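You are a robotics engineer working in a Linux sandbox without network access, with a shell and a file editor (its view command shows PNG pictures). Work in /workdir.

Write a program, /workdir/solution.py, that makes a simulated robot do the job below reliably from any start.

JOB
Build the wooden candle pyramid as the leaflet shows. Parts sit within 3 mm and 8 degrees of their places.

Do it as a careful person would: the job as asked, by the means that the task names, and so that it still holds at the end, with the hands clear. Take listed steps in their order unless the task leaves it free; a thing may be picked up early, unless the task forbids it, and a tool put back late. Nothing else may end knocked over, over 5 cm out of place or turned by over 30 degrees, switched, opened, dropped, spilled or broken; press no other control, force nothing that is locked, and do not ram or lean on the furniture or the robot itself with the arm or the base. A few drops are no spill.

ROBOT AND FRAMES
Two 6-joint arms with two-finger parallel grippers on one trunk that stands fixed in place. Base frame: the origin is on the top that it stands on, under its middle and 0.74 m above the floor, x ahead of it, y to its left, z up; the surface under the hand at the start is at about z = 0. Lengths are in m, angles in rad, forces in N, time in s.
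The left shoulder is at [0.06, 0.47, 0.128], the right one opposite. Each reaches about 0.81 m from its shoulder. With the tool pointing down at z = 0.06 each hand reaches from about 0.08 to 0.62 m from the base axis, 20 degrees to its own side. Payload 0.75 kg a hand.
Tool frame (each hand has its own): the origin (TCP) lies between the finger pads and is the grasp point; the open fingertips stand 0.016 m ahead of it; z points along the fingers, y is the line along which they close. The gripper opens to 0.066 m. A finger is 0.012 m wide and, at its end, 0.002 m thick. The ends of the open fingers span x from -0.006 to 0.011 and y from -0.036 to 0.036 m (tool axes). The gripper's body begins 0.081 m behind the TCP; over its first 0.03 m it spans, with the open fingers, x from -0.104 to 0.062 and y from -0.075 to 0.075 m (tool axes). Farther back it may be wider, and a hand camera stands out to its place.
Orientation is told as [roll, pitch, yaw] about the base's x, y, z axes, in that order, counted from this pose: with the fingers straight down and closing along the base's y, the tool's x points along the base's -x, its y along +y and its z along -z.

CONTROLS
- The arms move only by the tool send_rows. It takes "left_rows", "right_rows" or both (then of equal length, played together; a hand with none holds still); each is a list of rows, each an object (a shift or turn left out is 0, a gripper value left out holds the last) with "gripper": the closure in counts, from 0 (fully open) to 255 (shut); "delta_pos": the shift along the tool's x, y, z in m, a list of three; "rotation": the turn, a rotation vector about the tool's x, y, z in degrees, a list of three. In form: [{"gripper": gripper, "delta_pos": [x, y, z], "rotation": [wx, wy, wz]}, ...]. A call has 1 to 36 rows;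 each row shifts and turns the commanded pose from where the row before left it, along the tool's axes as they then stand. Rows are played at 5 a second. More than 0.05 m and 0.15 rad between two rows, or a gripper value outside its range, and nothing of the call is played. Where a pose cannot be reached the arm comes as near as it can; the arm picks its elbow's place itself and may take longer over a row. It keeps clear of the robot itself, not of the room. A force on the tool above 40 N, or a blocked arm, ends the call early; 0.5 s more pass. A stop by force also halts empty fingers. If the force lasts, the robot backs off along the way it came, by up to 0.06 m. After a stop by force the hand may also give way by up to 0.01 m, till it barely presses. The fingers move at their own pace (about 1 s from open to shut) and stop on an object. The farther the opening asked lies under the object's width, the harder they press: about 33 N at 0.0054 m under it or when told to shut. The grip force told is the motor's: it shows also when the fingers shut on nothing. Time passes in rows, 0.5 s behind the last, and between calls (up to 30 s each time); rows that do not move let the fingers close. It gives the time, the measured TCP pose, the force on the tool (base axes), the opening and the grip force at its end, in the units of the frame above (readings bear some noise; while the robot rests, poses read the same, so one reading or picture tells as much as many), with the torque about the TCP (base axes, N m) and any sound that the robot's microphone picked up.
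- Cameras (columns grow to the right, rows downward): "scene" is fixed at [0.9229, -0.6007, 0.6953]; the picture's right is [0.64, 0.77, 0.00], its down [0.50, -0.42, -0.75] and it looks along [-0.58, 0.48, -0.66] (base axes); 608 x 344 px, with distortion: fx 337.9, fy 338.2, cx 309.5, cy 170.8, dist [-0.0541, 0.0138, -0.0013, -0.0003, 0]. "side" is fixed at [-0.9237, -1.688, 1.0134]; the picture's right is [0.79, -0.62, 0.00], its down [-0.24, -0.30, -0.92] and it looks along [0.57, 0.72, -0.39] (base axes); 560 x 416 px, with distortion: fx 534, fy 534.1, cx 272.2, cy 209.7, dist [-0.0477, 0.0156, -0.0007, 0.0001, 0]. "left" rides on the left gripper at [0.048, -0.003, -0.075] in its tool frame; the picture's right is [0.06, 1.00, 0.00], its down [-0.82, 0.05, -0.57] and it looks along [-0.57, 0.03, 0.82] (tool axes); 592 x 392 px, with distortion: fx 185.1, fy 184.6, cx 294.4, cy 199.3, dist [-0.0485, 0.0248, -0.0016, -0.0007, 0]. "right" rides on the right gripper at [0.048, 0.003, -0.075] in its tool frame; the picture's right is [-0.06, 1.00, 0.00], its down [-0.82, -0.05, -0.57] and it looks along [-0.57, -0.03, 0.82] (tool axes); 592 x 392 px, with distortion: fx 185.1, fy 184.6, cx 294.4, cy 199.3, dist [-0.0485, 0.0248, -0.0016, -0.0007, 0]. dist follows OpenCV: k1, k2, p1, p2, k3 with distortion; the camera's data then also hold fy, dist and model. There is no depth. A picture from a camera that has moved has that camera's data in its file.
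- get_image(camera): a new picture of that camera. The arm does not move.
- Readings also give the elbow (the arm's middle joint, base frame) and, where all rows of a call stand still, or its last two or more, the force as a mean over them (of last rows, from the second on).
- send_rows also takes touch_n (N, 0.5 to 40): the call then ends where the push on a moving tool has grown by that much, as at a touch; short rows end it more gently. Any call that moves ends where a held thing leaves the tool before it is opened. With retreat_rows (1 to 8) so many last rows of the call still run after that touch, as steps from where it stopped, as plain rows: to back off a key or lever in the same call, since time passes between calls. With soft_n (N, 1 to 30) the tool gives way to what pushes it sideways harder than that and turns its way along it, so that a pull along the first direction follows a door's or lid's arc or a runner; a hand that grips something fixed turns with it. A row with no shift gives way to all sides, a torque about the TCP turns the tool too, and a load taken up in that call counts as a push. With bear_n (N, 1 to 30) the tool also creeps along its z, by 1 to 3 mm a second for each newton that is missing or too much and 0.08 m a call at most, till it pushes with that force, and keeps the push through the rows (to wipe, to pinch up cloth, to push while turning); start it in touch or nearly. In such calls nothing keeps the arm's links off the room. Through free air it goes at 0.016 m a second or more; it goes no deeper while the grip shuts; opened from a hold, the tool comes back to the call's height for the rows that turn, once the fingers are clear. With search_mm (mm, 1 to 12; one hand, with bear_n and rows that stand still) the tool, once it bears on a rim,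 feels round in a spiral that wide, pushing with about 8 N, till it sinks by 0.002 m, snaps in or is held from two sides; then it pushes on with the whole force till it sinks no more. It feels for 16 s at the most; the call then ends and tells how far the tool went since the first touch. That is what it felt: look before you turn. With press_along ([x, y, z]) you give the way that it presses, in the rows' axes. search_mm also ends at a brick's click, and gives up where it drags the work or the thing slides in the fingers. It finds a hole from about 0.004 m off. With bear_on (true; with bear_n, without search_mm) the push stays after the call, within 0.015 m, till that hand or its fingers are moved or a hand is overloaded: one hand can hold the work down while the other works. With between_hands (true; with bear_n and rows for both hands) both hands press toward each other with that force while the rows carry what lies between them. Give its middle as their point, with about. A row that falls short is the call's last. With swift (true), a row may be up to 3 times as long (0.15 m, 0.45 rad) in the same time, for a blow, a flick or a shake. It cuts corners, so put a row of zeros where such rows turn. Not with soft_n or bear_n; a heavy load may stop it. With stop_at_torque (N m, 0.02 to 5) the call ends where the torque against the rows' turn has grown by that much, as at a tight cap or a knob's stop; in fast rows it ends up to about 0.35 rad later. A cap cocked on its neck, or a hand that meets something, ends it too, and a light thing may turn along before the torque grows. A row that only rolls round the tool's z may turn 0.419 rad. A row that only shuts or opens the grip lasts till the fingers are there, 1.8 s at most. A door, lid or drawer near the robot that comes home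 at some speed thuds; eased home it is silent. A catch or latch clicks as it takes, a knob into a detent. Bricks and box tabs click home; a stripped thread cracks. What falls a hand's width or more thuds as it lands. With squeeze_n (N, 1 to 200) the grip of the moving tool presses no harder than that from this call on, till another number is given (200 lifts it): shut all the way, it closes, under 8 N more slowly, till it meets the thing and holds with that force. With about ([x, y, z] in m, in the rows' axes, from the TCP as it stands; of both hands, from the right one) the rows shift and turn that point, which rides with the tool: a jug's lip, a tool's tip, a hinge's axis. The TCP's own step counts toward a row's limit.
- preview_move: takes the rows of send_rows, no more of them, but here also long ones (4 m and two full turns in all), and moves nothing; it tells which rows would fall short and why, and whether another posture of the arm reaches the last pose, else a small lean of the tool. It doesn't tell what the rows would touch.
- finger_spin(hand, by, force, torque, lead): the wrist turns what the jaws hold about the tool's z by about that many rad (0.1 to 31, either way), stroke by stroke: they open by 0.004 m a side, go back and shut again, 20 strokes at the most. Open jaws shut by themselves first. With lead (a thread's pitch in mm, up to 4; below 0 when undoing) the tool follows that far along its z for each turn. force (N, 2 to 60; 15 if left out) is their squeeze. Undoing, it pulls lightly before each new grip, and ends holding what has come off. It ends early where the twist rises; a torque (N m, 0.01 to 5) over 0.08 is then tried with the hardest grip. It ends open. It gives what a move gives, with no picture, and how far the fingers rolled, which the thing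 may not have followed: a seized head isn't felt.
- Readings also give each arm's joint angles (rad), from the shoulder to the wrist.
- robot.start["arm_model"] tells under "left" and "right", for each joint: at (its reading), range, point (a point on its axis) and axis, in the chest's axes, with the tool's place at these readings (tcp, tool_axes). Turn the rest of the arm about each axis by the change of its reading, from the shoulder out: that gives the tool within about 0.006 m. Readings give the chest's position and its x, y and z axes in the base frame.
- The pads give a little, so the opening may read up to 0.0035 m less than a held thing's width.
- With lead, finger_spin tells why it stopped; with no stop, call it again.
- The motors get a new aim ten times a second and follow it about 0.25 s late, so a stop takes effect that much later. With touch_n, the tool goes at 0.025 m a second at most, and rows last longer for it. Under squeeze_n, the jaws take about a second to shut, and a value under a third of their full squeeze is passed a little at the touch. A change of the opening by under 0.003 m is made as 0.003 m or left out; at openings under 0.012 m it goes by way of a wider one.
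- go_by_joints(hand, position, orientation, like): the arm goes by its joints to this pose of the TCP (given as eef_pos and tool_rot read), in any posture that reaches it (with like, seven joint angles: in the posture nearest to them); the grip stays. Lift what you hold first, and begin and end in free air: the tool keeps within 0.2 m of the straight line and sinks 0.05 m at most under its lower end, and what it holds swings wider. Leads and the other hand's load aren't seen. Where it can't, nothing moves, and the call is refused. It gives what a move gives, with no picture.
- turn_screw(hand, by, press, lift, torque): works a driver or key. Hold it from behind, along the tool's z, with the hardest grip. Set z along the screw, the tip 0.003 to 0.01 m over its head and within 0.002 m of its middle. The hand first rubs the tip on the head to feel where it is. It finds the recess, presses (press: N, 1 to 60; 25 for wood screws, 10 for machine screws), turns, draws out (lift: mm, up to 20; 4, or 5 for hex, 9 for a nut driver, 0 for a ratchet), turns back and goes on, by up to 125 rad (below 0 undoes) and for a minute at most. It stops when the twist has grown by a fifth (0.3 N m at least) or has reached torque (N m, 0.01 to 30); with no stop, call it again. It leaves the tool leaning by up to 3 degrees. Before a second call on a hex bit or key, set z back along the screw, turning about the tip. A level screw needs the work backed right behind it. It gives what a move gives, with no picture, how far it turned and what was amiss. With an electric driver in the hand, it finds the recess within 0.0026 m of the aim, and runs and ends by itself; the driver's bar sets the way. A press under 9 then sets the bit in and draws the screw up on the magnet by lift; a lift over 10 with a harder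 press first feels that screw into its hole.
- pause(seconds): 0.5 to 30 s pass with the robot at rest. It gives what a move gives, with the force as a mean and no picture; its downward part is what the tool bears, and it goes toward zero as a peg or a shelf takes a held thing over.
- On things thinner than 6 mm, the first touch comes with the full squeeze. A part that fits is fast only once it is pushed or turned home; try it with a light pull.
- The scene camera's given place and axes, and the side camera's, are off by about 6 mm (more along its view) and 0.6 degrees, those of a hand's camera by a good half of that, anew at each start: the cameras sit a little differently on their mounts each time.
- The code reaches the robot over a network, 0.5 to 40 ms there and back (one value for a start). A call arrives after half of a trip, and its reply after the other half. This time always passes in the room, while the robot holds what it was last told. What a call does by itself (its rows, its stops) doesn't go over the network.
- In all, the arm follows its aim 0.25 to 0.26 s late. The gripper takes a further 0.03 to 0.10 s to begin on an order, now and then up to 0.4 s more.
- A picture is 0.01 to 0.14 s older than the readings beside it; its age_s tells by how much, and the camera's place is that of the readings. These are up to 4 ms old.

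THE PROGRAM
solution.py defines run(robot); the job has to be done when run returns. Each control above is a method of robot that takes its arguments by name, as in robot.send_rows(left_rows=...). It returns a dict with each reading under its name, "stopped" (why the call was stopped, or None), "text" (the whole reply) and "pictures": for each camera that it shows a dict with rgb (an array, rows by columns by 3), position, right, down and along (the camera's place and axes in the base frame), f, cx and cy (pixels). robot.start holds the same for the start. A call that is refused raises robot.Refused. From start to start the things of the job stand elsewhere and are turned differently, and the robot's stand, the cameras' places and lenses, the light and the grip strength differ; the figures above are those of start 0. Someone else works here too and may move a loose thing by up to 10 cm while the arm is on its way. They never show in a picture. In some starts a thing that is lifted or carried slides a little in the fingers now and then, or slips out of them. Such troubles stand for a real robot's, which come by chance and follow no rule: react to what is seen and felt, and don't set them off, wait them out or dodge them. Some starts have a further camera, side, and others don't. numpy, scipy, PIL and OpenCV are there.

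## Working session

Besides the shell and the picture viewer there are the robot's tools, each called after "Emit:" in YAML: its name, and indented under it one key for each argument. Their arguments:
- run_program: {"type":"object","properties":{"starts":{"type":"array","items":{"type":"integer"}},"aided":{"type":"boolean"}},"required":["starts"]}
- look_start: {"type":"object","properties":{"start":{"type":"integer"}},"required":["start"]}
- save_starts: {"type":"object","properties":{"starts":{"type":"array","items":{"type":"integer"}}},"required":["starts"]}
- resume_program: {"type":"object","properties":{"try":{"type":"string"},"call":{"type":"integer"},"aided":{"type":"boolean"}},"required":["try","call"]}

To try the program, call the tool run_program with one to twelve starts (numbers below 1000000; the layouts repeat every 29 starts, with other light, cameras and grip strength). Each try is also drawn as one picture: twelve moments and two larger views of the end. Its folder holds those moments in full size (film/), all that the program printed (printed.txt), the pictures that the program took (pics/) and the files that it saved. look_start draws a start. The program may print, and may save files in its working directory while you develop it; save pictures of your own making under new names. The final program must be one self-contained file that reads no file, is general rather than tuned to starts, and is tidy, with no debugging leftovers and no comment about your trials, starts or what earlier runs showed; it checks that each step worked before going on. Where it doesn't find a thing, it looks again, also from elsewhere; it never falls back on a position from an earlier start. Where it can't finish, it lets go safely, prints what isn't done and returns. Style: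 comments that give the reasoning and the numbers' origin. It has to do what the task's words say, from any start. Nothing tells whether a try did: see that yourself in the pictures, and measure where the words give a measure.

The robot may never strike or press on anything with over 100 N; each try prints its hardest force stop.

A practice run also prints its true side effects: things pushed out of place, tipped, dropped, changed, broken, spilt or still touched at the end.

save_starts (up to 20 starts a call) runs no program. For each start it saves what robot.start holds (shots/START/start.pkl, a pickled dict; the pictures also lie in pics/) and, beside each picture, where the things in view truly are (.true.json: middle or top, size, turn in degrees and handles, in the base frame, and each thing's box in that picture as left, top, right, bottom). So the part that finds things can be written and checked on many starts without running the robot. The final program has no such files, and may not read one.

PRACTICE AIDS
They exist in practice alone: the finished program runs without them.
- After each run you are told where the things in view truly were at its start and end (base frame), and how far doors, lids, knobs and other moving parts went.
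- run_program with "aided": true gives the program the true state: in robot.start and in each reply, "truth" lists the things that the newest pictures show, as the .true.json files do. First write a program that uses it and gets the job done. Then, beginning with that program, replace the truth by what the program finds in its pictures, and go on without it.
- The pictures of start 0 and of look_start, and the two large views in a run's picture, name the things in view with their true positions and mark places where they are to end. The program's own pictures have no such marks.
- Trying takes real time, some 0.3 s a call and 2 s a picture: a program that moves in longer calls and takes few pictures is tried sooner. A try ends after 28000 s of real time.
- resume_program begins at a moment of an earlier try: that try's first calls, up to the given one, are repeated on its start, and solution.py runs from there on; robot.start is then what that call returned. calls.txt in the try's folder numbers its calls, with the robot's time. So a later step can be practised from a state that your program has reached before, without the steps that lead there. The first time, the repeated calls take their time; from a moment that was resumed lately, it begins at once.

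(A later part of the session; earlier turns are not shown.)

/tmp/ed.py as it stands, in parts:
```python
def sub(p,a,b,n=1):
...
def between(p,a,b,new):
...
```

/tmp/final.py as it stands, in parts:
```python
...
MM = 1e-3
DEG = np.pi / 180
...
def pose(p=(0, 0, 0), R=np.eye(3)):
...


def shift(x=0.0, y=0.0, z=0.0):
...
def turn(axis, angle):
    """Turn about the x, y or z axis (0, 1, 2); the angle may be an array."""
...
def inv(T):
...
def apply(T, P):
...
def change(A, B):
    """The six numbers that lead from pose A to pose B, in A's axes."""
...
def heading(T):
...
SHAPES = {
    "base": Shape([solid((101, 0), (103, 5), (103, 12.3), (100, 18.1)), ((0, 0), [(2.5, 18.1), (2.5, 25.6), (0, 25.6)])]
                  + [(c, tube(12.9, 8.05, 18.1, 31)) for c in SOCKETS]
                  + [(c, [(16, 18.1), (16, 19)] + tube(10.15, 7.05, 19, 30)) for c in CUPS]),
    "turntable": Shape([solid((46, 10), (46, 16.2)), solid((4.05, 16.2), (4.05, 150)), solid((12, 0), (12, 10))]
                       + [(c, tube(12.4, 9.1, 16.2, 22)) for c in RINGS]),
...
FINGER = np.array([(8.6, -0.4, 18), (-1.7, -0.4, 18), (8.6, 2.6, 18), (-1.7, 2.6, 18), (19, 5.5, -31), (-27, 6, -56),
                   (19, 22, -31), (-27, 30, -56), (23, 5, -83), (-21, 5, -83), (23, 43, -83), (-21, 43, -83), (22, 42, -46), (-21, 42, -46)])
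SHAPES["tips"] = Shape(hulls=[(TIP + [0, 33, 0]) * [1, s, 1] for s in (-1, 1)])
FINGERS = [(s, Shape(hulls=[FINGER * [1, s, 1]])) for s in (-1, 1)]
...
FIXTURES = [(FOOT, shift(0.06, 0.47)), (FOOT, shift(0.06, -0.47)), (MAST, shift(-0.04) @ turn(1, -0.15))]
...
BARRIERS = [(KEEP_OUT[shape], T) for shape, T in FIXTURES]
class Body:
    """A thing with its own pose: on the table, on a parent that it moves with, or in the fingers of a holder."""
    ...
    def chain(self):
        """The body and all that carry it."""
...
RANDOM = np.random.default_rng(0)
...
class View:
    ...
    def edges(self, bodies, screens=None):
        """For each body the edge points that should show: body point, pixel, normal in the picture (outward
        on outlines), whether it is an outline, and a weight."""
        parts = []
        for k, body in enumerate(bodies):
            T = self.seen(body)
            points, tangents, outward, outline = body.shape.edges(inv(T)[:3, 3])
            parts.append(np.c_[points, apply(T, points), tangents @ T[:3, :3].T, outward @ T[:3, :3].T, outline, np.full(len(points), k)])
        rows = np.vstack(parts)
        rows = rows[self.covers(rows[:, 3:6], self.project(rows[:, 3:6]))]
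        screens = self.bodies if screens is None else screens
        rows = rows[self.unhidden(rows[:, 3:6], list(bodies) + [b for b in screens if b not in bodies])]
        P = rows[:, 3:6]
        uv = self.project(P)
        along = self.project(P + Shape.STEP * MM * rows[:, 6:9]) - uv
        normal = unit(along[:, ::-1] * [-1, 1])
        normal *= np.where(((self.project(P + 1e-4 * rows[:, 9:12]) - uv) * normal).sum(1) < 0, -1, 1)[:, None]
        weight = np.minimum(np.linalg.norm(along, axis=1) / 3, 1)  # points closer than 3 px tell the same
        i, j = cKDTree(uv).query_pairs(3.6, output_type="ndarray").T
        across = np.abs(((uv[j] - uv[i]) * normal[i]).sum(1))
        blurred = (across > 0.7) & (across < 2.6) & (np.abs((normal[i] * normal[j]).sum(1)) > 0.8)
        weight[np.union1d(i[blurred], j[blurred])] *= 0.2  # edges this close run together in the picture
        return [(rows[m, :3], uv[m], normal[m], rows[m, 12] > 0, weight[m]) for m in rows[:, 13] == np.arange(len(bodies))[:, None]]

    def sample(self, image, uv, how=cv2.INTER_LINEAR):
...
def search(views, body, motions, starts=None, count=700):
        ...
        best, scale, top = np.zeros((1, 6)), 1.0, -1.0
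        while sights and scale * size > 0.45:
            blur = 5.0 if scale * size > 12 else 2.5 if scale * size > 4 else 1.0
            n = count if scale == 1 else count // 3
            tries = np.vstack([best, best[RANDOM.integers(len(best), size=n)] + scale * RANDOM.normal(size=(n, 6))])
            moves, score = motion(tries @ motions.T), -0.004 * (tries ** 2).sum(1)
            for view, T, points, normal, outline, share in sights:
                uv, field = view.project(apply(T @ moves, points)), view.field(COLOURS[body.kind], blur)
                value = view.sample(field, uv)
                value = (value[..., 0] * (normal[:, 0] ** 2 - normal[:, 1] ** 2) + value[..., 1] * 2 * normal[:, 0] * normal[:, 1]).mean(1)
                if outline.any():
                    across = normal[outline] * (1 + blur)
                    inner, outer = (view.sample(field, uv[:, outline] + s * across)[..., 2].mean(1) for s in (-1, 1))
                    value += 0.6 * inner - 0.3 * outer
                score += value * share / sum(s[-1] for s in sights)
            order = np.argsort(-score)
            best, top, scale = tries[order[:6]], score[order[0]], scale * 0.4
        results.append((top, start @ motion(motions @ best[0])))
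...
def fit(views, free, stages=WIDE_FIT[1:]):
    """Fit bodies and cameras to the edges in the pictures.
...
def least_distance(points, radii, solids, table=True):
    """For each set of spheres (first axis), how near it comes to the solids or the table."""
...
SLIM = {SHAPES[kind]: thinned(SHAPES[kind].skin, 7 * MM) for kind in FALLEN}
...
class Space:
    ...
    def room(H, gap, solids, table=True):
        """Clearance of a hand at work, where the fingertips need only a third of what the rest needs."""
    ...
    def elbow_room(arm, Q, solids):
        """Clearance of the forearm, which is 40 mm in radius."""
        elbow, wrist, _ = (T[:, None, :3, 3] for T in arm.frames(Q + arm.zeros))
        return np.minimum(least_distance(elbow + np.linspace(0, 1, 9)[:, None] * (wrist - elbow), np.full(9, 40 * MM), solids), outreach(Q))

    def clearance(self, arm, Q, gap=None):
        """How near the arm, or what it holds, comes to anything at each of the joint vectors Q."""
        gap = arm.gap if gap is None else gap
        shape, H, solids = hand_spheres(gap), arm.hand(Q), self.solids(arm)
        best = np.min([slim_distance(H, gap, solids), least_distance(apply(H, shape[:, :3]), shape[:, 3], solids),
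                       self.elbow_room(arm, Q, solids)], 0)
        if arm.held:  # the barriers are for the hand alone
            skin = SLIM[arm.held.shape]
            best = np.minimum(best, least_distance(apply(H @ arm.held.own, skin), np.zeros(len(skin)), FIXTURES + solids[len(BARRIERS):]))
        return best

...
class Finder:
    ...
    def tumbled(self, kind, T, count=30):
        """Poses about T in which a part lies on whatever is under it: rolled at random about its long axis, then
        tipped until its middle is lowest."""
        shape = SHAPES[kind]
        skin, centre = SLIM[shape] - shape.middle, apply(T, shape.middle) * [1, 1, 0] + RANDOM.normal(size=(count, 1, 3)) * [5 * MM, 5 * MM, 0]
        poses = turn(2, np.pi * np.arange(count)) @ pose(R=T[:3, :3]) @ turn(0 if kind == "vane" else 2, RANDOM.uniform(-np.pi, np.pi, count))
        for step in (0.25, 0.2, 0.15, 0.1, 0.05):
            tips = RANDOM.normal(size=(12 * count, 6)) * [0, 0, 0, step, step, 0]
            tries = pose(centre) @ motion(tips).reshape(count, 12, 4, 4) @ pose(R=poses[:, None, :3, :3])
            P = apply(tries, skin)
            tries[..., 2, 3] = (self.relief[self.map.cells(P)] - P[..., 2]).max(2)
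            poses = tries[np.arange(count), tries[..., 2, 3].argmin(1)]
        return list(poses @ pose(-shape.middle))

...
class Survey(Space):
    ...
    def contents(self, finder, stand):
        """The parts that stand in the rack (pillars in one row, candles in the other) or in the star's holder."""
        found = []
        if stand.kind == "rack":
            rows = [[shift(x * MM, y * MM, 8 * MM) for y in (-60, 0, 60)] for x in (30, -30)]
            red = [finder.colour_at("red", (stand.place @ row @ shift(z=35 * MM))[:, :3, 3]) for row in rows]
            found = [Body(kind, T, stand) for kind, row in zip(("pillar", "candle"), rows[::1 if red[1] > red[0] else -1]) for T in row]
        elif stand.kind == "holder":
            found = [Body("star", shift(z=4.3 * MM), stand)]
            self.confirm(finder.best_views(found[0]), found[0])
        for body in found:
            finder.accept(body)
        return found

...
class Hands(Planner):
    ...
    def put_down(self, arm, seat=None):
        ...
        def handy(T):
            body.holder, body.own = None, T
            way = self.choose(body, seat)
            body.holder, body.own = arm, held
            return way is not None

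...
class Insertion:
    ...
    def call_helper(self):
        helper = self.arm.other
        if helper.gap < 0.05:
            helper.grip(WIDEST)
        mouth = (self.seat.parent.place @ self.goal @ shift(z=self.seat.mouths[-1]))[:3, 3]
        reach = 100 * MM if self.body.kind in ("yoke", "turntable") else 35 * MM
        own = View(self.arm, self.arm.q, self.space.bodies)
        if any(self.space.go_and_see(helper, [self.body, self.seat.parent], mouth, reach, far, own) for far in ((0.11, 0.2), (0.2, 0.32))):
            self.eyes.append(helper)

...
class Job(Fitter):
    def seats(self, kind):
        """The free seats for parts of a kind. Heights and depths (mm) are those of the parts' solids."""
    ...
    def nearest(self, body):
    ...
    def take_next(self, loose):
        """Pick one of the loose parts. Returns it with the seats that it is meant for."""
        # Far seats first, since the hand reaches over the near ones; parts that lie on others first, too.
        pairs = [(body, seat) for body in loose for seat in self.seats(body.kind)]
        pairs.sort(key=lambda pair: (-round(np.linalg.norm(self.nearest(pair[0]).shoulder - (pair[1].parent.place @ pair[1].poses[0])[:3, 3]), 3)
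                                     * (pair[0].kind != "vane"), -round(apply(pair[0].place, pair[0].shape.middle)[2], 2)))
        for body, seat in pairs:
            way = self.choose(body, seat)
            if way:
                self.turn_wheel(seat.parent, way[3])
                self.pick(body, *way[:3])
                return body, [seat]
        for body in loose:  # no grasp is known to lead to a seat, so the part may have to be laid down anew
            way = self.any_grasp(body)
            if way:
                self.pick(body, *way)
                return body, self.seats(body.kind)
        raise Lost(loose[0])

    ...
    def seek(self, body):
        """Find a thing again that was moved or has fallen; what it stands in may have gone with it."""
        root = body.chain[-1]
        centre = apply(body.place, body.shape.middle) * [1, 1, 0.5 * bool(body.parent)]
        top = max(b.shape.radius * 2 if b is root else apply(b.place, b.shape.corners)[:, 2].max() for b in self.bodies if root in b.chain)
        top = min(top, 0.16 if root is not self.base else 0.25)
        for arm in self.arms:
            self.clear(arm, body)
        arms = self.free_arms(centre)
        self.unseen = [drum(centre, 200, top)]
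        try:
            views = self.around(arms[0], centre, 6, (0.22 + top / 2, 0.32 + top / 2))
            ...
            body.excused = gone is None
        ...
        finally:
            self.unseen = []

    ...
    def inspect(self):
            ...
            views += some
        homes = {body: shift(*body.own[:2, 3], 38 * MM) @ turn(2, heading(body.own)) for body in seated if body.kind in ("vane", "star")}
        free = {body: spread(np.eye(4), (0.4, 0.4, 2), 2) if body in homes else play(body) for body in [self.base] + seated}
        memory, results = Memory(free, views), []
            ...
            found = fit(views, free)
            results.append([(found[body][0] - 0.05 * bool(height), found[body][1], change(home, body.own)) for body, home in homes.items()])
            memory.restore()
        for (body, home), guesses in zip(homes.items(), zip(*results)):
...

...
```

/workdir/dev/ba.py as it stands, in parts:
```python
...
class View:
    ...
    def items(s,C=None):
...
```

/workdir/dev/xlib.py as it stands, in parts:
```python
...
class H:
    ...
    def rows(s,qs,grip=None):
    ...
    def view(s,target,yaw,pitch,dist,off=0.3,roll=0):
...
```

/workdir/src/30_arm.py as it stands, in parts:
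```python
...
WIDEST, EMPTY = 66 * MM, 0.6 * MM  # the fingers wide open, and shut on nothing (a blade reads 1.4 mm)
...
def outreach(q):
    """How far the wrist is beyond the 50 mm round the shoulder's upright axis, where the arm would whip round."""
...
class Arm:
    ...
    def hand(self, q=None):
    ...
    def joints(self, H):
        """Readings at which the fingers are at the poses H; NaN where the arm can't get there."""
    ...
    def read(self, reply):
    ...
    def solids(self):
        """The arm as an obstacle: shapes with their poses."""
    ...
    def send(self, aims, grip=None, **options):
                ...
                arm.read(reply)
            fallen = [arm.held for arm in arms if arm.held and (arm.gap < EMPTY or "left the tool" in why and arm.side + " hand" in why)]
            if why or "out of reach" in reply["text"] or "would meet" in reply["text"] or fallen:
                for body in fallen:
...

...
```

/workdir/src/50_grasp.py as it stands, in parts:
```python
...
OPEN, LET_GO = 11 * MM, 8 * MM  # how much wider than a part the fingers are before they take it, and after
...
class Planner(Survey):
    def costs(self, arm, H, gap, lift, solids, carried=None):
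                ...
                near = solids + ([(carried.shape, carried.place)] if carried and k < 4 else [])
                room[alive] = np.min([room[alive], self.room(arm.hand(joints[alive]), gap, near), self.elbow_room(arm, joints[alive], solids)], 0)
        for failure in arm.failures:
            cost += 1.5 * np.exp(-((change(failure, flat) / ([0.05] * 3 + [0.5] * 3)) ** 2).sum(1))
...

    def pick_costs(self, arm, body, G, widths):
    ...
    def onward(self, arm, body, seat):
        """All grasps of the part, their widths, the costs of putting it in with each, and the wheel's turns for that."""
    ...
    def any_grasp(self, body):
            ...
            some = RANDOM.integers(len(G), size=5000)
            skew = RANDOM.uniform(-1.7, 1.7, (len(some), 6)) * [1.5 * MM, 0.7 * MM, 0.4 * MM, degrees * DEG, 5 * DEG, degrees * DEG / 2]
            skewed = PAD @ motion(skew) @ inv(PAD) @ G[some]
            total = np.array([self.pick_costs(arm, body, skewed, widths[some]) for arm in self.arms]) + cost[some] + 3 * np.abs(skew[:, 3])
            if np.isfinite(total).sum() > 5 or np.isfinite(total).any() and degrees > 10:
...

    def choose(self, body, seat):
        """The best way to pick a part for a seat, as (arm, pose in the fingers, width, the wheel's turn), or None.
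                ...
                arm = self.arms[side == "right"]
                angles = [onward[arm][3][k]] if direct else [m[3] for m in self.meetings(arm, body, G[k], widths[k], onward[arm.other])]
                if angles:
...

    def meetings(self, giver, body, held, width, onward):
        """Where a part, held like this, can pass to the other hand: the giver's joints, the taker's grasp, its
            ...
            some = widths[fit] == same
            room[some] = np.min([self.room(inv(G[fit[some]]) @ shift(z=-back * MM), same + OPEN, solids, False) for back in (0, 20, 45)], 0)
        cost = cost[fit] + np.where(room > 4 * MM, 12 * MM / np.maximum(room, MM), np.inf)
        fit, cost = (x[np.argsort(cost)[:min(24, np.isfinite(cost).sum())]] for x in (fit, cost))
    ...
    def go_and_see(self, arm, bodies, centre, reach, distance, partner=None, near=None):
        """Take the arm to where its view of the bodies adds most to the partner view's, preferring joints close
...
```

```bash
cd /workdir; python3 - <<'E'
exec(open('/tmp/ed.py').read())
sub('src/12_parts.py','''(23, 43, -83), (-21, 43, -83), (22, 42, -46), (-21, 42, -46)])''','''(23, 43, -83), (-21, 43, -83),
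                   (22, 42, -46), (-21, 42, -46)])''')
sub('src/20_vision.py','''            parts.append(np.c_[points, apply(T, points), tangents @ T[:3, :3].T, outward @ T[:3, :3].T, outline, np.full(len(points), k)])''',
'''            R = T[:3, :3].T
            parts.append(np.c_[points, apply(T, points), tangents @ R, outward @ R, outline, np.full(len(points), k)])''')
sub('src/20_vision.py','''                value = view.sample(field, uv)
                value = (value[..., 0] * (normal[:, 0] ** 2 - normal[:, 1] ** 2) + value[..., 1] * 2 * normal[:, 0] * normal[:, 1]).mean(1)''',
'''                value, (nx, ny) = view.sample(field, uv), normal.T
                value = (value[..., 0] * (nx ** 2 - ny ** 2) + value[..., 1] * 2 * nx * ny).mean(1)''')
sub('src/30_arm.py','''            fallen = [arm.held for arm in arms if arm.held and (arm.gap < EMPTY or "left the tool" in why and arm.side + " hand" in why)]''',
'''            fallen = [arm.held for arm in arms
                      if arm.held and (arm.gap < EMPTY or "left the tool" in why and arm.side + " hand" in why)]''')
sub('src/40_space.py','''        return np.minimum(least_distance(elbow + np.linspace(0, 1, 9)[:, None] * (wrist - elbow), np.full(9, 40 * MM), solids), outreach(Q))''',
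'''        forearm = elbow + np.linspace(0, 1, 9)[:, None] * (wrist - elbow)
        return np.minimum(least_distance(forearm, np.full(9, 40 * MM), solids), outreach(Q))''')
sub('src/40_space.py','''            skin = SLIM[arm.held.shape]
            best = np.minimum(best, least_distance(apply(H @ arm.held.own, skin), np.zeros(len(skin)), FIXTURES + solids[len(BARRIERS):]))''',
'''            skin = apply(H @ arm.held.own, SLIM[arm.held.shape])
            best = np.minimum(best, least_distance(skin, np.zeros(skin.shape[1]), FIXTURES + solids[len(BARRIERS):]))''')
sub('src/46_find.py','''        shape = SHAPES[kind]
        skin, centre = SLIM[shape] - shape.middle, apply(T, shape.middle) * [1, 1, 0] + RANDOM.normal(size=(count, 1, 3)) * [5 * MM, 5 * MM, 0]
        poses = turn(2, np.pi * np.arange(count)) @ pose(R=T[:3, :3]) @ turn(0 if kind == "vane" else 2, RANDOM.uniform(-np.pi, np.pi, count))''',
'''        shape, long_axis = SHAPES[kind], 0 if kind == "vane" else 2
        skin = SLIM[shape] - shape.middle
        centre = (apply(T, shape.middle) + RANDOM.normal(size=(count, 1, 3)) * 5 * MM) * [1, 1, 0]
        poses = turn(2, np.pi * np.arange(count)) @ pose(R=T[:3, :3]) @ turn(long_axis, RANDOM.uniform(-np.pi, np.pi, count))''')
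sub('src/48_survey.py','''            found = [Body(kind, T, stand) for kind, row in zip(("pillar", "candle"), rows[::1 if red[1] > red[0] else -1]) for T in row]''',
'''            kinds = ("pillar", "candle") if red[1] > red[0] else ("candle", "pillar")
            found = [Body(kind, T, stand) for kind, row in zip(kinds, rows) for T in row]''')
sub('src/50_grasp.py','''self.room(arm.hand(joints[alive]), gap, near), self.elbow_room(arm, joints[alive], solids)], 0)''','''self.room(arm.hand(joints[alive]), gap, near),
                                      self.elbow_room(arm, joints[alive], solids)], 0)''')
sub('src/50_grasp.py','''            skew = RANDOM.uniform(-1.7, 1.7, (len(some), 6)) * [1.5 * MM, 0.7 * MM, 0.4 * MM, degrees * DEG, 5 * DEG, degrees * DEG / 2]''',
'''            sizes = [1.5 * MM, 0.7 * MM, 0.4 * MM, degrees * DEG, 5 * DEG, degrees * DEG / 2]
            skew = RANDOM.uniform(-1.7, 1.7, (len(some), 6)) * sizes''')
sub('src/50_grasp.py','''            total = np.array([self.pick_costs(arm, body, skewed, widths[some]) for arm in self.arms]) + cost[some] + 3 * np.abs(skew[:, 3])''',
'''            own = cost[some] + 3 * np.abs(skew[:, 3])
            total = own + [self.pick_costs(arm, body, skewed, widths[some]) for arm in self.arms]''')
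sub('src/50_grasp.py','''                angles = [onward[arm][3][k]] if direct else [m[3] for m in self.meetings(arm, body, G[k], widths[k], onward[arm.other])]''',
'''                if direct:
                    angles = [onward[arm][3][k]]
                else:
                    angles = [angle for *_, angle in self.meetings(arm, body, G[k], widths[k], onward[arm.other])]''')
sub('src/50_grasp.py','''            room[some] = np.min([self.room(inv(G[fit[some]]) @ shift(z=-back * MM), same + OPEN, solids, False) for back in (0, 20, 45)], 0)''',
'''            room[some] = np.min([self.room(inv(G[fit[some]]) @ shift(z=-back * MM), same + OPEN, solids, False)
                                 for back in (0, 20, 45)], 0)''')
sub('src/60_put.py','''        if any(self.space.go_and_see(helper, [self.body, self.seat.parent], mouth, reach, far, own) for far in ((0.11, 0.2), (0.2, 0.32))):''',
'''        if any(self.space.go_and_see(helper, [self.body, self.seat.parent], mouth, reach, distance, own)
               for distance in ((0.11, 0.2), (0.2, 0.32))):''')
between('src/70_job.py','        # Far seats first, since','            way = self.choose(body, seat)','''        def urgency(pair):
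            """Far seats first, since the hand reaches over the near ones; parts that lie on others first, too."""
            body, seat = pair
            far = np.linalg.norm(self.nearest(body).shoulder - (seat.parent.place @ seat.poses[0])[:3, 3])
            return round(far, 3) * (body.kind != "vane"), round(apply(body.place, body.shape.middle)[2], 2)

        for body, seat in sorted(((body, seat) for body in loose for seat in self.seats(body.kind)), key=urgency, reverse=True):
''')
sub('src/70_job.py','''        top = max(b.shape.radius * 2 if b is root else apply(b.place, b.shape.corners)[:, 2].max() for b in self.bodies if root in b.chain)''',
'''        top = max([2 * root.shape.radius] + [apply(b.place, b.shape.corners)[:, 2].max() for b in self.bodies if root in b.chain[1:]])''')
sub('src/70_job.py','''        homes = {body: shift(*body.own[:2, 3], 38 * MM) @ turn(2, heading(body.own)) for body in seated if body.kind in ("vane", "star")}''',
'''        homes = {body: shift(*body.own[:2, 3], 38 * MM) @ turn(2, heading(body.own))
                 for body in seated if body.kind in ("vane", "star")}''')
sub('src/70_job.py','''found[body][1], change(home, body.own)) for body, home in homes.items()])''','''found[body][1], change(home, body.own))
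                            for body, home in homes.items()])''')
E
./final /tmp/final.py; ./cfg x 0 99; ./save ctx11b; timeout 500 ./dd 040_start128 2>&1 | tail -5 | cut -c1-300
```

```text
undefined set() lines 2472 longest 135 over 140: 0
040_start128 ok 108s rows 5269 .... TURN50r1.1............ van:r>2.4 TURN90r1.0 van:r>0.9. TURN-89r1.0 | 180 -90
```

Emit:
run_program:
  starts: [147,148,149,150,151,152,153,154,155,156]

```text
start 147: the program ran to its end; ended at 1861 s after 1068 calls; force stops 0; side effects: none; picture: runs/046_start147/film.png
truly, at the start (base frame, m): pyramid base middle [0.351, 0.089, 0.016], turned -91.0 degrees; wooden pillar middle [0.426, 0.427, 0.069], turned -86.0 degrees; red candle middle [0.366, 0.423, 0.043], turned -86.0 degrees; wooden pillar middle [0.43, 0.367, 0.069], turned -86.0 degrees; red candle middle [0.371, 0.363, 0.043], turned -86.0 degrees; wooden pillar middle [0.435, 0.308, 0.069], turned -86.0 degrees; red candle middle [0.375, 0.303, 0.043], turned -86.0 degrees; pyramid turntable middle [0.312, 0.545, 0.075], turned 90.0 degrees; little fir tree middle [0.52, 0.51, 0.026], turned 154.0 degrees; little snowman middle [0.278, 0.412, 0.026], turned -22.0 degrees; little bell middle [0.21, 0.355, 0.024], turned 97.0 degrees; three-armed yoke middle [0.296, -0.152, 0.007], turned -91.0 degrees; vane hub middle [0.285, -0.29, 0.024], turned 177.0 degrees; wooden vane middle [0.45, -0.075, 0.026], turned 0.0 degrees; wooden vane middle [0.45, -0.125, 0.026], turned 0.0 degrees; wooden vane middle [0.053, -0.198, 0.011], turned -107.0 degrees
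truly, at the end (base frame, m): pyramid base middle [0.351, 0.089, 0.016], turned -91.0 degrees; wooden pillar middle [0.318, 0.148, 0.079], turned -136.0 degrees; red candle middle [0.268, 0.089, 0.053], turned -75.0 degrees; wooden pillar middle [0.316, 0.03, 0.079], turned -166.0 degrees; red candle middle [0.393, 0.16, 0.053], turned 179.0 degrees; wooden pillar middle [0.418, 0.088, 0.079], turned -90.0 degrees; red candle middle [0.392, 0.016, 0.053], turned -165.0 degrees; pyramid turntable middle [0.351, 0.089, 0.093], turned 29.0 degrees; little fir tree middle [0.365, 0.063, 0.06], turned -87.0 degrees; little snowman middle [0.366, 0.114, 0.06], turned -172.0 degrees; little bell middle [0.321, 0.09, 0.058], turned -116.0 degrees; three-armed yoke middle [0.367, 0.088, 0.131], turned -90.0 degrees; vane hub middle [0.351, 0.089, 0.176], turned 151.0 degrees; wooden vane middle [0.349, 0.15, 0.189], turned 91.0 degrees; wooden vane middle [0.403, 0.121, 0.189], turned 31.0 degrees; wooden vane middle [0.404, 0.059, 0.189], turned -29.0 degrees
real 1941 pics 292 moves 1264 cpu 189 calls 1068 MB 396

start 148: the program ran to its end; ended at 1883 s after 1046 calls; force stops 0; side effects: none; picture: runs/046_start148/film.png
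truly, at the start (base frame, m): pyramid base middle [0.367, 0.024, 0.016], turned -92.0 degrees; wooden pillar middle [0.47, 0.38, 0.069], turned -90.0 degrees; red candle middle [0.41, 0.38, 0.043], turned -90.0 degrees; wooden pillar middle [0.47, 0.32, 0.069], turned -90.0 degrees; red candle middle [0.41, 0.32, 0.043], turned -90.0 degrees; wooden pillar middle [0.47, 0.26, 0.069], turned -90.0 degrees; red candle middle [0.41, 0.26, 0.043], turned -90.0 degrees; pyramid turntable middle [0.19, 0.229, 0.075], turned 34.0 degrees; little fir tree middle [0.22, 0.035, 0.026], turned -9.0 degrees; little snowman middle [0.099, 0.331, 0.026], turned 155.0 degrees; little bell middle [0.185, 0.101, 0.024], turned -26.0 degrees; three-armed yoke middle [0.3, -0.185, 0.007], turned -90.0 degrees; vane hub middle [0.474, -0.469, 0.024], turned 15.0 degrees; wooden vane middle [0.086, -0.086, 0.011], turned -131.0 degrees; wooden vane middle [0.121, -0.174, 0.011], turned -171.0 degrees; wooden vane middle [0.538, -0.277, 0.011], turned -56.0 degrees
truly, at the end (base frame, m): pyramid base middle [0.367, 0.025, 0.016], turned -92.0 degrees; wooden pillar middle [0.335, 0.084, 0.079], turned -123.0 degrees; red candle middle [0.283, 0.028, 0.053], turned -77.0 degrees; wooden pillar middle [0.331, -0.033, 0.079], turned -167.0 degrees; red candle middle [0.411, 0.095, 0.053], turned 163.0 degrees; wooden pillar middle [0.435, 0.022, 0.079], turned -107.0 degrees; red candle middle [0.406, -0.049, 0.053], turned 106.0 degrees; pyramid turntable middle [0.367, 0.025, 0.093], turned 28.0 degrees; little fir tree middle [0.381, -0.002, 0.06], turned -160.0 degrees; little snowman middle [0.383, 0.05, 0.06], turned -86.0 degrees; little bell middle [0.338, 0.026, 0.058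], turned -164.0 degrees; three-armed yoke middle [0.383, 0.025, 0.131], turned -92.0 degrees; vane hub middle [0.367, 0.024, 0.176], turned -1.0 degrees; wooden vane middle [0.335, -0.029, 0.187], turned -121.0 degrees; wooden vane middle [0.337, 0.077, 0.191], turned 119.0 degrees; wooden vane middle [0.305, 0.024, 0.188], turned 179.0 degrees
Trying again: the fingers missed the vane.
Trying again: the fingers missed the vane.
Trying again: the fingers missed the vane.
Trying again: the fingers missed the vane.
Trying again: the fingers missed the vane.
Trying again: the fingers missed the vane.
Trying again: the fingers missed the vane.
Trying again: the fingers missed the vane.
Trying again: the fingers missed the vane.
Trying again: the fingers missed the vane.
progress")
<run_path>.Trouble: ten goes brought no progress

real 1921 pics 251 moves 1293 cpu 185 calls 1046 MB 416

start 149: the program ran to its end; ended at 1935 s after 1080 calls; force stops 0; side effects: none; picture: runs/046_start149/film.png
truly, at the start (base frame, m): pyramid base middle [0.19, 0.027, 0.016], turned -101.0 degrees; wooden pillar middle [0.407, 0.387, 0.069], turned -78.0 degrees; red candle middle [0.349, 0.375, 0.043], turned -78.0 degrees; wooden pillar middle [0.42, 0.329, 0.069], turned -78.0 degrees; red candle middle [0.362, 0.316, 0.043], turned -78.0 degrees; wooden pillar middle [0.433, 0.27, 0.069], turned -78.0 degrees; red candle middle [0.374, 0.257, 0.043], turned -78.0 degrees; pyramid turntable middle [0.17, 0.251, 0.075], turned 61.0 degrees; little fir tree middle [0.191, 0.382, 0.026], turned -87.0 degrees; little snowman middle [0.193, 0.438, 0.026], turned -78.0 degrees; little bell middle [0.402, 0.013, 0.024], turned -41.0 degrees; three-armed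 yoke middle [0.188, -0.203, 0.007], turned 91.0 degrees; vane hub middle [0.52, -0.46, 0.024], turned 116.0 degrees; wooden vane middle [0.413, -0.077, 0.011], turned 2.0 degrees; wooden vane middle [0.279, -0.362, 0.011], turned -20.0 degrees; wooden vane middle [0.346, -0.253, 0.02], turned -2.0 degrees
truly, at the end (base frame, m): pyramid base middle [0.19, 0.027, 0.016], turned -101.0 degrees; wooden pillar middle [0.168, 0.09, 0.079], turned -130.0 degrees; red candle middle [0.244, 0.09, 0.053], turned 170.0 degrees; wooden pillar middle [0.257, 0.014, 0.079], turned -100.0 degrees; red candle middle [0.109, 0.042, 0.053], turned -98.0 degrees; wooden pillar middle [0.146, -0.025, 0.079], turned -145.0 degrees; red candle middle [0.218, -0.052, 0.053], turned -116.0 degrees; pyramid turntable middle [0.191, 0.027, 0.093], turned 20.0 degrees; little fir tree middle [0.201, -0.002, 0.06], turned -68.0 degrees; little snowman middle [0.21, 0.05, 0.06], turned -43.0 degrees; little bell middle [0.161, 0.032, 0.058], turned -95.0 degrees; three-armed yoke middle [0.186, 0.041, 0.131], turned 19.0 degrees; vane hub middle [0.191, 0.026, 0.176], turned 79.0 degrees; wooden vane middle [0.237, -0.014, 0.189], turned -42.0 degrees; wooden vane middle [0.203, 0.086, 0.189], turned 79.0 degrees; wooden vane middle [0.249, 0.046, 0.189], turned 19.0 degrees
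real 2035 pics 272 moves 1323 cpu 226 calls 1080 MB 394

start 150: the program ran to its end; ended at 2088 s after 1156 calls; force stops 0; side effects: none; picture: runs/046_start150/film.png
truly, at the start (base frame, m): pyramid base middle [0.348, -0.065, 0.016], turned -90.0 degrees; wooden pillar middle [0.457, 0.273, 0.069], turned -97.0 degrees; red candle middle [0.397, 0.28, 0.043], turned -97.0 degrees; wooden pillar middle [0.45, 0.214, 0.069], turned -97.0 degrees; red candle middle [0.39, 0.221, 0.043], turned -97.0 degrees; wooden pillar middle [0.443, 0.154, 0.069], turned -97.0 degrees; red candle middle [0.384, 0.161, 0.043], turned -97.0 degrees; pyramid turntable middle [0.148, 0.072, 0.075], turned 42.0 degrees; little fir tree middle [0.254, 0.178, 0.026], turned 96.0 degrees; little snowman middle [0.343, 0.384, 0.026], turned 174.0 degrees; little bell middle [0.169, 0.301, 0.024], turned -70.0 degrees; three-armed yoke middle [0.218, -0.281, 0.007], turned 77.0 degrees; vane hub middle [0.232, -0.431, 0.024], turned 62.0 degrees; wooden vane middle [0.452, -0.214, 0.026], turned -1.0 degrees; wooden vane middle [0.451, -0.264, 0.026], turned -1.0 degrees; wooden vane middle [0.458, -0.388, 0.011], turned -108.0 degrees
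truly, at the end (base frame, m): pyramid base middle [0.348, -0.065, 0.016], turned -90.0 degrees; wooden pillar middle [0.314, -0.124, 0.079], turned -45.0 degrees; red candle middle [0.39, -0.137, 0.053], turned 60.0 degrees; wooden pillar middle [0.417, -0.065, 0.079], turned -91.0 degrees; red candle middle [0.265, -0.065, 0.053], turned -105.0 degrees; wooden pillar middle [0.315, -0.005, 0.079], turned -120.0 degrees; red candle middle [0.39, 0.007, 0.053], turned -135.0 degrees; pyramid turntable middle [0.348, -0.065, 0.093], turned 29.0 degrees; little fir tree middle [0.363, -0.091, 0.06], turned -176.0 degrees; little snowman middle [0.364, -0.04, 0.06], turned -158.0 degrees; little bell middle [0.318, -0.065, 0.058], turned -116.0 degrees; three-armed yoke middle [0.341, -0.078, 0.131], turned 150.0 degrees; vane hub middle [0.348, -0.065, 0.176], turned -89.0 degrees; wooden vane middle [0.349, -0.127, 0.189], turned -89.0 degrees; wooden vane middle [0.401, -0.095, 0.189], turned -29.0 degrees; wooden vane middle [0.347, -0.004, 0.189], turned 91.0 degrees
Trying again: the turntable won't go in.
real 2157 pics 293 moves 1455 cpu 215 calls 1156 MB 416

start 151: the program ran to its end; ended at 1793 s after 1007 calls; force stops 0; side effects: none; picture: runs/046_start151/film.png
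truly, at the start (base frame, m): pyramid base middle [0.211, 0.02, 0.016], turned -89.0 degrees; wooden pillar middle [0.35, 0.366, 0.069], turned -90.0 degrees; red candle middle [0.29, 0.365, 0.043], turned -90.0 degrees; wooden pillar middle [0.35, 0.306, 0.069], turned -90.0 degrees; red candle middle [0.29, 0.305, 0.043], turned -90.0 degrees; wooden pillar middle [0.351, 0.246, 0.069], turned -90.0 degrees; red candle middle [0.291, 0.245, 0.043], turned -90.0 degrees; pyramid turntable middle [0.173, 0.339, 0.075], turned 161.0 degrees; little fir tree middle [0.479, 0.352, 0.026], turned 30.0 degrees; little snowman middle [0.045, 0.313, 0.026], turned 119.0 degrees; little bell middle [0.456, 0.483, 0.024], turned 126.0 degrees; three-armed yoke middle [0.202, -0.23, 0.007], turned -92.0 degrees; vane hub middle [0.042, -0.298, 0.024], turned 170.0 degrees; wooden vane middle [0.347, -0.123, 0.026], turned 1.0 degrees; wooden vane middle [0.334, -0.248, 0.027], turned 126.0 degrees; wooden vane middle [0.453, -0.211, 0.011], turned 65.0 degrees
truly, at the end (base frame, m): pyramid base middle [0.211, 0.02, 0.016], turned -89.0 degrees; wooden pillar middle [0.176, 0.078, 0.079], turned -149.0 degrees; red candle middle [0.251, 0.092, 0.053], turned -119.0 degrees; wooden pillar middle [0.279, 0.021, 0.079], turned -164.0 degrees; red candle middle [0.128, 0.017, 0.053], turned -104.0 degrees; wooden pillar middle [0.179, -0.04, 0.079], turned -134.0 degrees; red candle middle [0.254, -0.052, 0.053], turned -104.0 degrees; pyramid turntable middle [0.212, 0.02, 0.093], turned 151.0 degrees; little fir tree middle [0.227, -0.006, 0.06], turned -73.0 degrees; little snowman middle [0.226, 0.047, 0.06], turned -121.0 degrees; little bell middle [0.181, 0.019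, 0.058], turned -8.0 degrees; three-armed yoke middle [0.204, 0.006, 0.131], turned 152.0 degrees; vane hub middle [0.211, 0.019, 0.176], turned 31.0 degrees; wooden vane middle [0.159, -0.012, 0.189], turned -149.0 degrees; wooden vane middle [0.21, -0.042, 0.19], turned -93.0 degrees; wooden vane middle [0.264, 0.051, 0.189], turned 31.0 degrees
real 1874 pics 268 moves 1214 cpu 191 calls 1007 MB 399

start 152: the program ran to its end; ended at 1810 s after 1027 calls; force stops 0; side effects: none; picture: runs/046_start152/film.png
truly, at the start (base frame, m): pyramid base middle [0.257, 0.035, 0.016], turned -88.0 degrees; wooden pillar middle [0.345, 0.39, 0.069], turned -83.0 degrees; red candle middle [0.286, 0.383, 0.043], turned -83.0 degrees; wooden pillar middle [0.352, 0.33, 0.069], turned -83.0 degrees; red candle middle [0.293, 0.323, 0.043], turned -83.0 degrees; wooden pillar middle [0.359, 0.27, 0.069], turned -83.0 degrees; red candle middle [0.3, 0.263, 0.043], turned -83.0 degrees; pyramid turntable middle [0.176, 0.347, 0.075], turned 112.0 degrees; little fir tree middle [0.457, 0.421, 0.026], turned 72.0 degrees; little snowman middle [0.393, 0.168, 0.026], turned 17.0 degrees; little bell middle [0.2, 0.439, 0.024], turned -169.0 degrees; three-armed yoke middle [0.163, -0.185, 0.007], turned -61.0 degrees; vane hub middle [0.198, -0.37, 0.024], turned 36.0 degrees; wooden vane middle [0.35, -0.125, 0.026], turned 0.0 degrees; wooden vane middle [-0.031, -0.33, 0.011], turned -69.0 degrees; wooden vane middle [0.53, -0.245, 0.011], turned 43.0 degrees
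truly, at the end (base frame, m): pyramid base middle [0.257, 0.035, 0.016], turned -88.0 degrees; wooden pillar middle [0.221, 0.093, 0.079], turned -133.0 degrees; red candle middle [0.296, 0.109, 0.053], turned -118.0 degrees; wooden pillar middle [0.325, 0.037, 0.079], turned -90.0 degrees; red candle middle [0.174, 0.032, 0.053], turned -10.0 degrees; wooden pillar middle [0.225, -0.025, 0.079], turned -134.0 degrees; red candle middle [0.301, -0.035, 0.053], turned -133.0 degrees; pyramid turntable middle [0.257, 0.036, 0.093], turned 154.0 degrees; little fir tree middle [0.274, 0.011, 0.06], turned -21.0 degrees; little snowman middle [0.27, 0.063, 0.06], turned -116.0 degrees; little bell middle [0.227, 0.033, 0.058], turned -69.0 degrees; three-armed yoke middle [0.249, 0.048, 0.131], turned 32.0 degrees; vane hub middle [0.257, 0.036, 0.176], turned -87.0 degrees; wooden vane middle [0.202, 0.064, 0.189], turned 153.0 degrees; wooden vane middle [0.261, -0.025, 0.189], turned -86.0 degrees; wooden vane middle [0.256, 0.097, 0.19], turned 90.0 degrees
real 1949 pics 272 moves 1279 cpu 186 calls 1027 MB 396

start 153: the program ran to its end; ended at 2221 s after 1198 calls; force stops 0; side effects: none; picture: runs/046_start153/film.png
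truly, at the start (base frame, m): pyramid base middle [0.365, 0.017, 0.016], turned -94.0 degrees; wooden pillar middle [0.404, 0.377, 0.069], turned -85.0 degrees; red candle middle [0.344, 0.372, 0.043], turned -85.0 degrees; wooden pillar middle [0.409, 0.317, 0.069], turned -85.0 degrees; red candle middle [0.349, 0.312, 0.043], turned -85.0 degrees; wooden pillar middle [0.414, 0.258, 0.069], turned -85.0 degrees; red candle middle [0.354, 0.253, 0.043], turned -85.0 degrees; pyramid turntable middle [0.15, 0.112, 0.075], turned 94.0 degrees; little fir tree middle [0.504, 0.347, 0.026], turned -96.0 degrees; little snowman middle [0.214, 0.211, 0.026], turned -110.0 degrees; little bell middle [0.272, 0.22, 0.024], turned 121.0 degrees; three-armed yoke middle [0.3, -0.185, 0.007], turned -90.0 degrees; vane hub middle [0.288, -0.318, 0.024], turned 163.0 degrees; wooden vane middle [0.21, -0.434, 0.011], turned -177.0 degrees; wooden vane middle [0.415, -0.438, 0.011], turned 167.0 degrees; wooden vane middle [0.505, -0.24, 0.011], turned 65.0 degrees
truly, at the end (base frame, m): pyramid base middle [0.365, 0.017, 0.016], turned -95.0 degrees; wooden pillar middle [0.336, 0.078, 0.079], turned -124.0 degrees; red candle middle [0.282, 0.023, 0.053], turned -64.0 degrees; wooden pillar middle [0.326, -0.039, 0.079], turned -139.0 degrees; red candle middle [0.412, 0.085, 0.053], turned 175.0 degrees; wooden pillar middle [0.432, 0.011, 0.079], turned -80.0 degrees; red candle middle [0.401, -0.059, 0.053], turned -93.0 degrees; pyramid turntable middle [0.365, 0.017, 0.093], turned 145.0 degrees; little fir tree middle [0.378, -0.011, 0.06], turned 34.0 degrees; little snowman middle [0.382, 0.042, 0.06], turned -27.0 degrees; little bell middle [0.335, 0.02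, 0.058], turned -110.0 degrees; three-armed yoke middle [0.356, 0.005, 0.131], turned 145.0 degrees; vane hub middle [0.365, 0.017, 0.176], turned -34.0 degrees; wooden vane middle [0.309, -0.01, 0.189], turned -154.0 degrees; wooden vane middle [0.369, 0.078, 0.189], turned 86.0 degrees; wooden vane middle [0.419, 0.044, 0.189], turned 26.0 degrees
Trying again: the vane is not where it was.
real 2252 pics 302 moves 1495 cpu 253 calls 1198 MB 405

start 154: the program ran to its end; ended at 1793 s after 1004 calls; force stops 0; side effects: none; picture: runs/046_start154/film.png
truly, at the start (base frame, m): pyramid base middle [0.265, 0.026, 0.016], turned 6.0 degrees; wooden pillar middle [0.46, 0.367, 0.069], turned -90.0 degrees; red candle middle [0.4, 0.367, 0.043], turned -90.0 degrees; wooden pillar middle [0.46, 0.307, 0.069], turned -90.0 degrees; red candle middle [0.4, 0.307, 0.043], turned -90.0 degrees; wooden pillar middle [0.461, 0.247, 0.069], turned -90.0 degrees; red candle middle [0.401, 0.247, 0.043], turned -90.0 degrees; pyramid turntable middle [0.199, 0.35, 0.075], turned -172.0 degrees; little fir tree middle [0.312, 0.407, 0.026], turned 21.0 degrees; little snowman middle [0.223, 0.184, 0.026], turned -33.0 degrees; little bell middle [0.379, 0.178, 0.024], turned -47.0 degrees; three-armed yoke middle [0.3, -0.185, 0.007], turned -90.0 degrees; vane hub middle [0.453, -0.514, 0.024], turned -55.0 degrees; wooden vane middle [0.45, -0.125, 0.026], turned 0.0 degrees; wooden vane middle [0.45, -0.175, 0.026], turned 0.0 degrees; wooden vane middle [0.414, -0.404, 0.02], turned 81.0 degrees
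truly, at the end (base frame, m): pyramid base middle [0.265, 0.026, 0.016], turned 6.0 degrees; wooden pillar middle [0.258, 0.093, 0.079], turned -144.0 degrees; red candle middle [0.189, 0.059, 0.053], turned -99.0 degrees; wooden pillar middle [0.21, -0.015, 0.079], turned -99.0 degrees; red candle middle [0.332, 0.074, 0.053], turned 156.0 degrees; wooden pillar middle [0.328, -0.001, 0.079], turned -98.0 degrees; red candle middle [0.274, -0.056, 0.053], turned -113.0 degrees; pyramid turntable middle [0.265, 0.026, 0.093], turned 126.0 degrees; little fir tree middle [0.29, 0.044, 0.06], turned 42.0 degrees; little snowman middle [0.237, 0.037, 0.06], turned 105.0 degrees; little bell middle [0.269, -0.004, 0.058], turned -10.0 degrees; three-armed yoke middle [0.28, 0.02, 0.131], turned -113.0 degrees; vane hub middle [0.265, 0.025, 0.176], turned 6.0 degrees; wooden vane middle [0.204, 0.017, 0.19], turned -172.0 degrees; wooden vane middle [0.326, 0.032, 0.189], turned 6.0 degrees; wooden vane middle [0.301, -0.024, 0.189], turned -54.0 degrees
real 1951 pics 271 moves 1214 cpu 236 calls 1004 MB 400

start 155: the program ran to its end; ended at 1950 s after 1059 calls; force stops 0; side effects: none; picture: runs/046_start155/film.png
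truly, at the start (base frame, m): pyramid base middle [0.24, 0.056, 0.016], turned -89.0 degrees; wooden pillar middle [0.43, 0.38, 0.069], turned -80.0 degrees; red candle middle [0.371, 0.369, 0.043], turned -80.0 degrees; wooden pillar middle [0.441, 0.321, 0.069], turned -80.0 degrees; red candle middle [0.382, 0.31, 0.043], turned -80.0 degrees; wooden pillar middle [0.452, 0.262, 0.069], turned -80.0 degrees; red candle middle [0.393, 0.251, 0.043], turned -80.0 degrees; pyramid turntable middle [0.223, 0.325, 0.075], turned -83.0 degrees; little fir tree middle [0.375, 0.187, 0.026], turned 174.0 degrees; little snowman middle [0.421, 0.502, 0.026], turned -140.0 degrees; little bell middle [0.449, 0.44, 0.024], turned 86.0 degrees; three-armed yoke middle [0.21, -0.35, 0.007], turned 91.0 degrees; vane hub middle [0.343, -0.38, 0.024], turned -1.0 degrees; wooden vane middle [0.174, -0.194, 0.011], turned -90.0 degrees; wooden vane middle [0.471, -0.235, 0.011], turned -101.0 degrees; wooden vane middle [0.323, -0.14, 0.011], turned 56.0 degrees
truly, at the end (base frame, m): pyramid base middle [0.24, 0.056, 0.016], turned -89.0 degrees; wooden pillar middle [0.205, 0.115, 0.079], turned -132.0 degrees; red candle middle [0.281, 0.129, 0.053], turned -180.0 degrees; wooden pillar middle [0.308, 0.057, 0.079], turned -88.0 degrees; red candle middle [0.157, 0.055, 0.053], turned -42.0 degrees; wooden pillar middle [0.207, -0.003, 0.079], turned -134.0 degrees; red candle middle [0.282, -0.016, 0.053], turned -105.0 degrees; pyramid turntable middle [0.24, 0.056, 0.093], turned -91.0 degrees; little fir tree middle [0.255, 0.03, 0.06], turned -102.0 degrees; little snowman middle [0.256, 0.083, 0.06], turned -143.0 degrees; little bell middle [0.21, 0.057,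 0.058], turned 174.0 degrees; three-armed yoke middle [0.233, 0.069, 0.131], turned 31.0 degrees; vane hub middle [0.24, 0.056, 0.176], turned -29.0 degrees; wooden vane middle [0.238, -0.005, 0.19], turned -93.0 degrees; wooden vane middle [0.186, 0.086, 0.189], turned 151.0 degrees; wooden vane middle [0.239, 0.117, 0.189], turned 91.0 degrees
real 2067 pics 298 moves 1379 cpu 202 calls 1059 MB 405

start 156: the program ran to its end; ended at 2152 s after 1154 calls; force stops 0; side effects: none; picture: runs/046_start156/film.png
truly, at the start (base frame, m): pyramid base middle [0.328, -0.067, 0.016], turned -91.0 degrees; wooden pillar middle [0.423, 0.288, 0.069], turned -99.0 degrees; red candle middle [0.364, 0.297, 0.043], turned -99.0 degrees; wooden pillar middle [0.414, 0.229, 0.069], turned -99.0 degrees; red candle middle [0.355, 0.238, 0.043], turned -99.0 degrees; wooden pillar middle [0.405, 0.17, 0.069], turned -99.0 degrees; red candle middle [0.346, 0.178, 0.043], turned -99.0 degrees; pyramid turntable middle [0.18, 0.153, 0.075], turned 37.0 degrees; little fir tree middle [0.323, 0.364, 0.026], turned 29.0 degrees; little snowman middle [0.133, 0.285, 0.026], turned 33.0 degrees; little bell middle [0.476, -0.087, 0.024], turned 133.0 degrees; three-armed yoke middle [0.299, -0.276, 0.007], turned -91.0 degrees; vane hub middle [0.249, -0.457, 0.024], turned 124.0 degrees; wooden vane middle [0.382, -0.628, 0.011], turned -65.0 degrees; wooden vane middle [0.12, -0.274, 0.011], turned 68.0 degrees; wooden vane middle [0.488, -0.283, 0.011], turned 13.0 degrees
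truly, at the end (base frame, m): pyramid base middle [0.328, -0.067, 0.016], turned -91.0 degrees; wooden pillar middle [0.293, -0.126, 0.079], turned -31.0 degrees; red candle middle [0.368, -0.14, 0.053], turned 44.0 degrees; wooden pillar middle [0.396, -0.068, 0.079], turned -91.0 degrees; red candle middle [0.245, -0.066, 0.053], turned -106.0 degrees; wooden pillar middle [0.295, -0.007, 0.079], turned -120.0 degrees; red candle middle [0.371, 0.004, 0.053], turned -76.0 degrees; pyramid turntable middle [0.328, -0.067, 0.093], turned 30.0 degrees; little fir tree middle [0.343, -0.093, 0.06], turned -30.0 degrees; little snowman middle [0.342, -0.04, 0.06], turned 92.0 degrees; little bell middle [0.298, -0.067, 0.058], turned 88.0 degrees; three-armed yoke middle [0.32, -0.053, 0.131], turned 29.0 degrees; vane hub middle [0.328, -0.067, 0.176], turned 150.0 degrees; wooden vane middle [0.275, -0.036, 0.189], turned 150.0 degrees; wooden vane middle [0.275, -0.098, 0.189], turned -150.0 degrees; wooden vane middle [0.381, -0.098, 0.189], turned -30.0 degrees
Trying again: the pillar is not where it was.
Trying again: the vane is not where it was.
real 2277 pics 309 moves 1542 cpu 244 calls 1154 MB 417
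```

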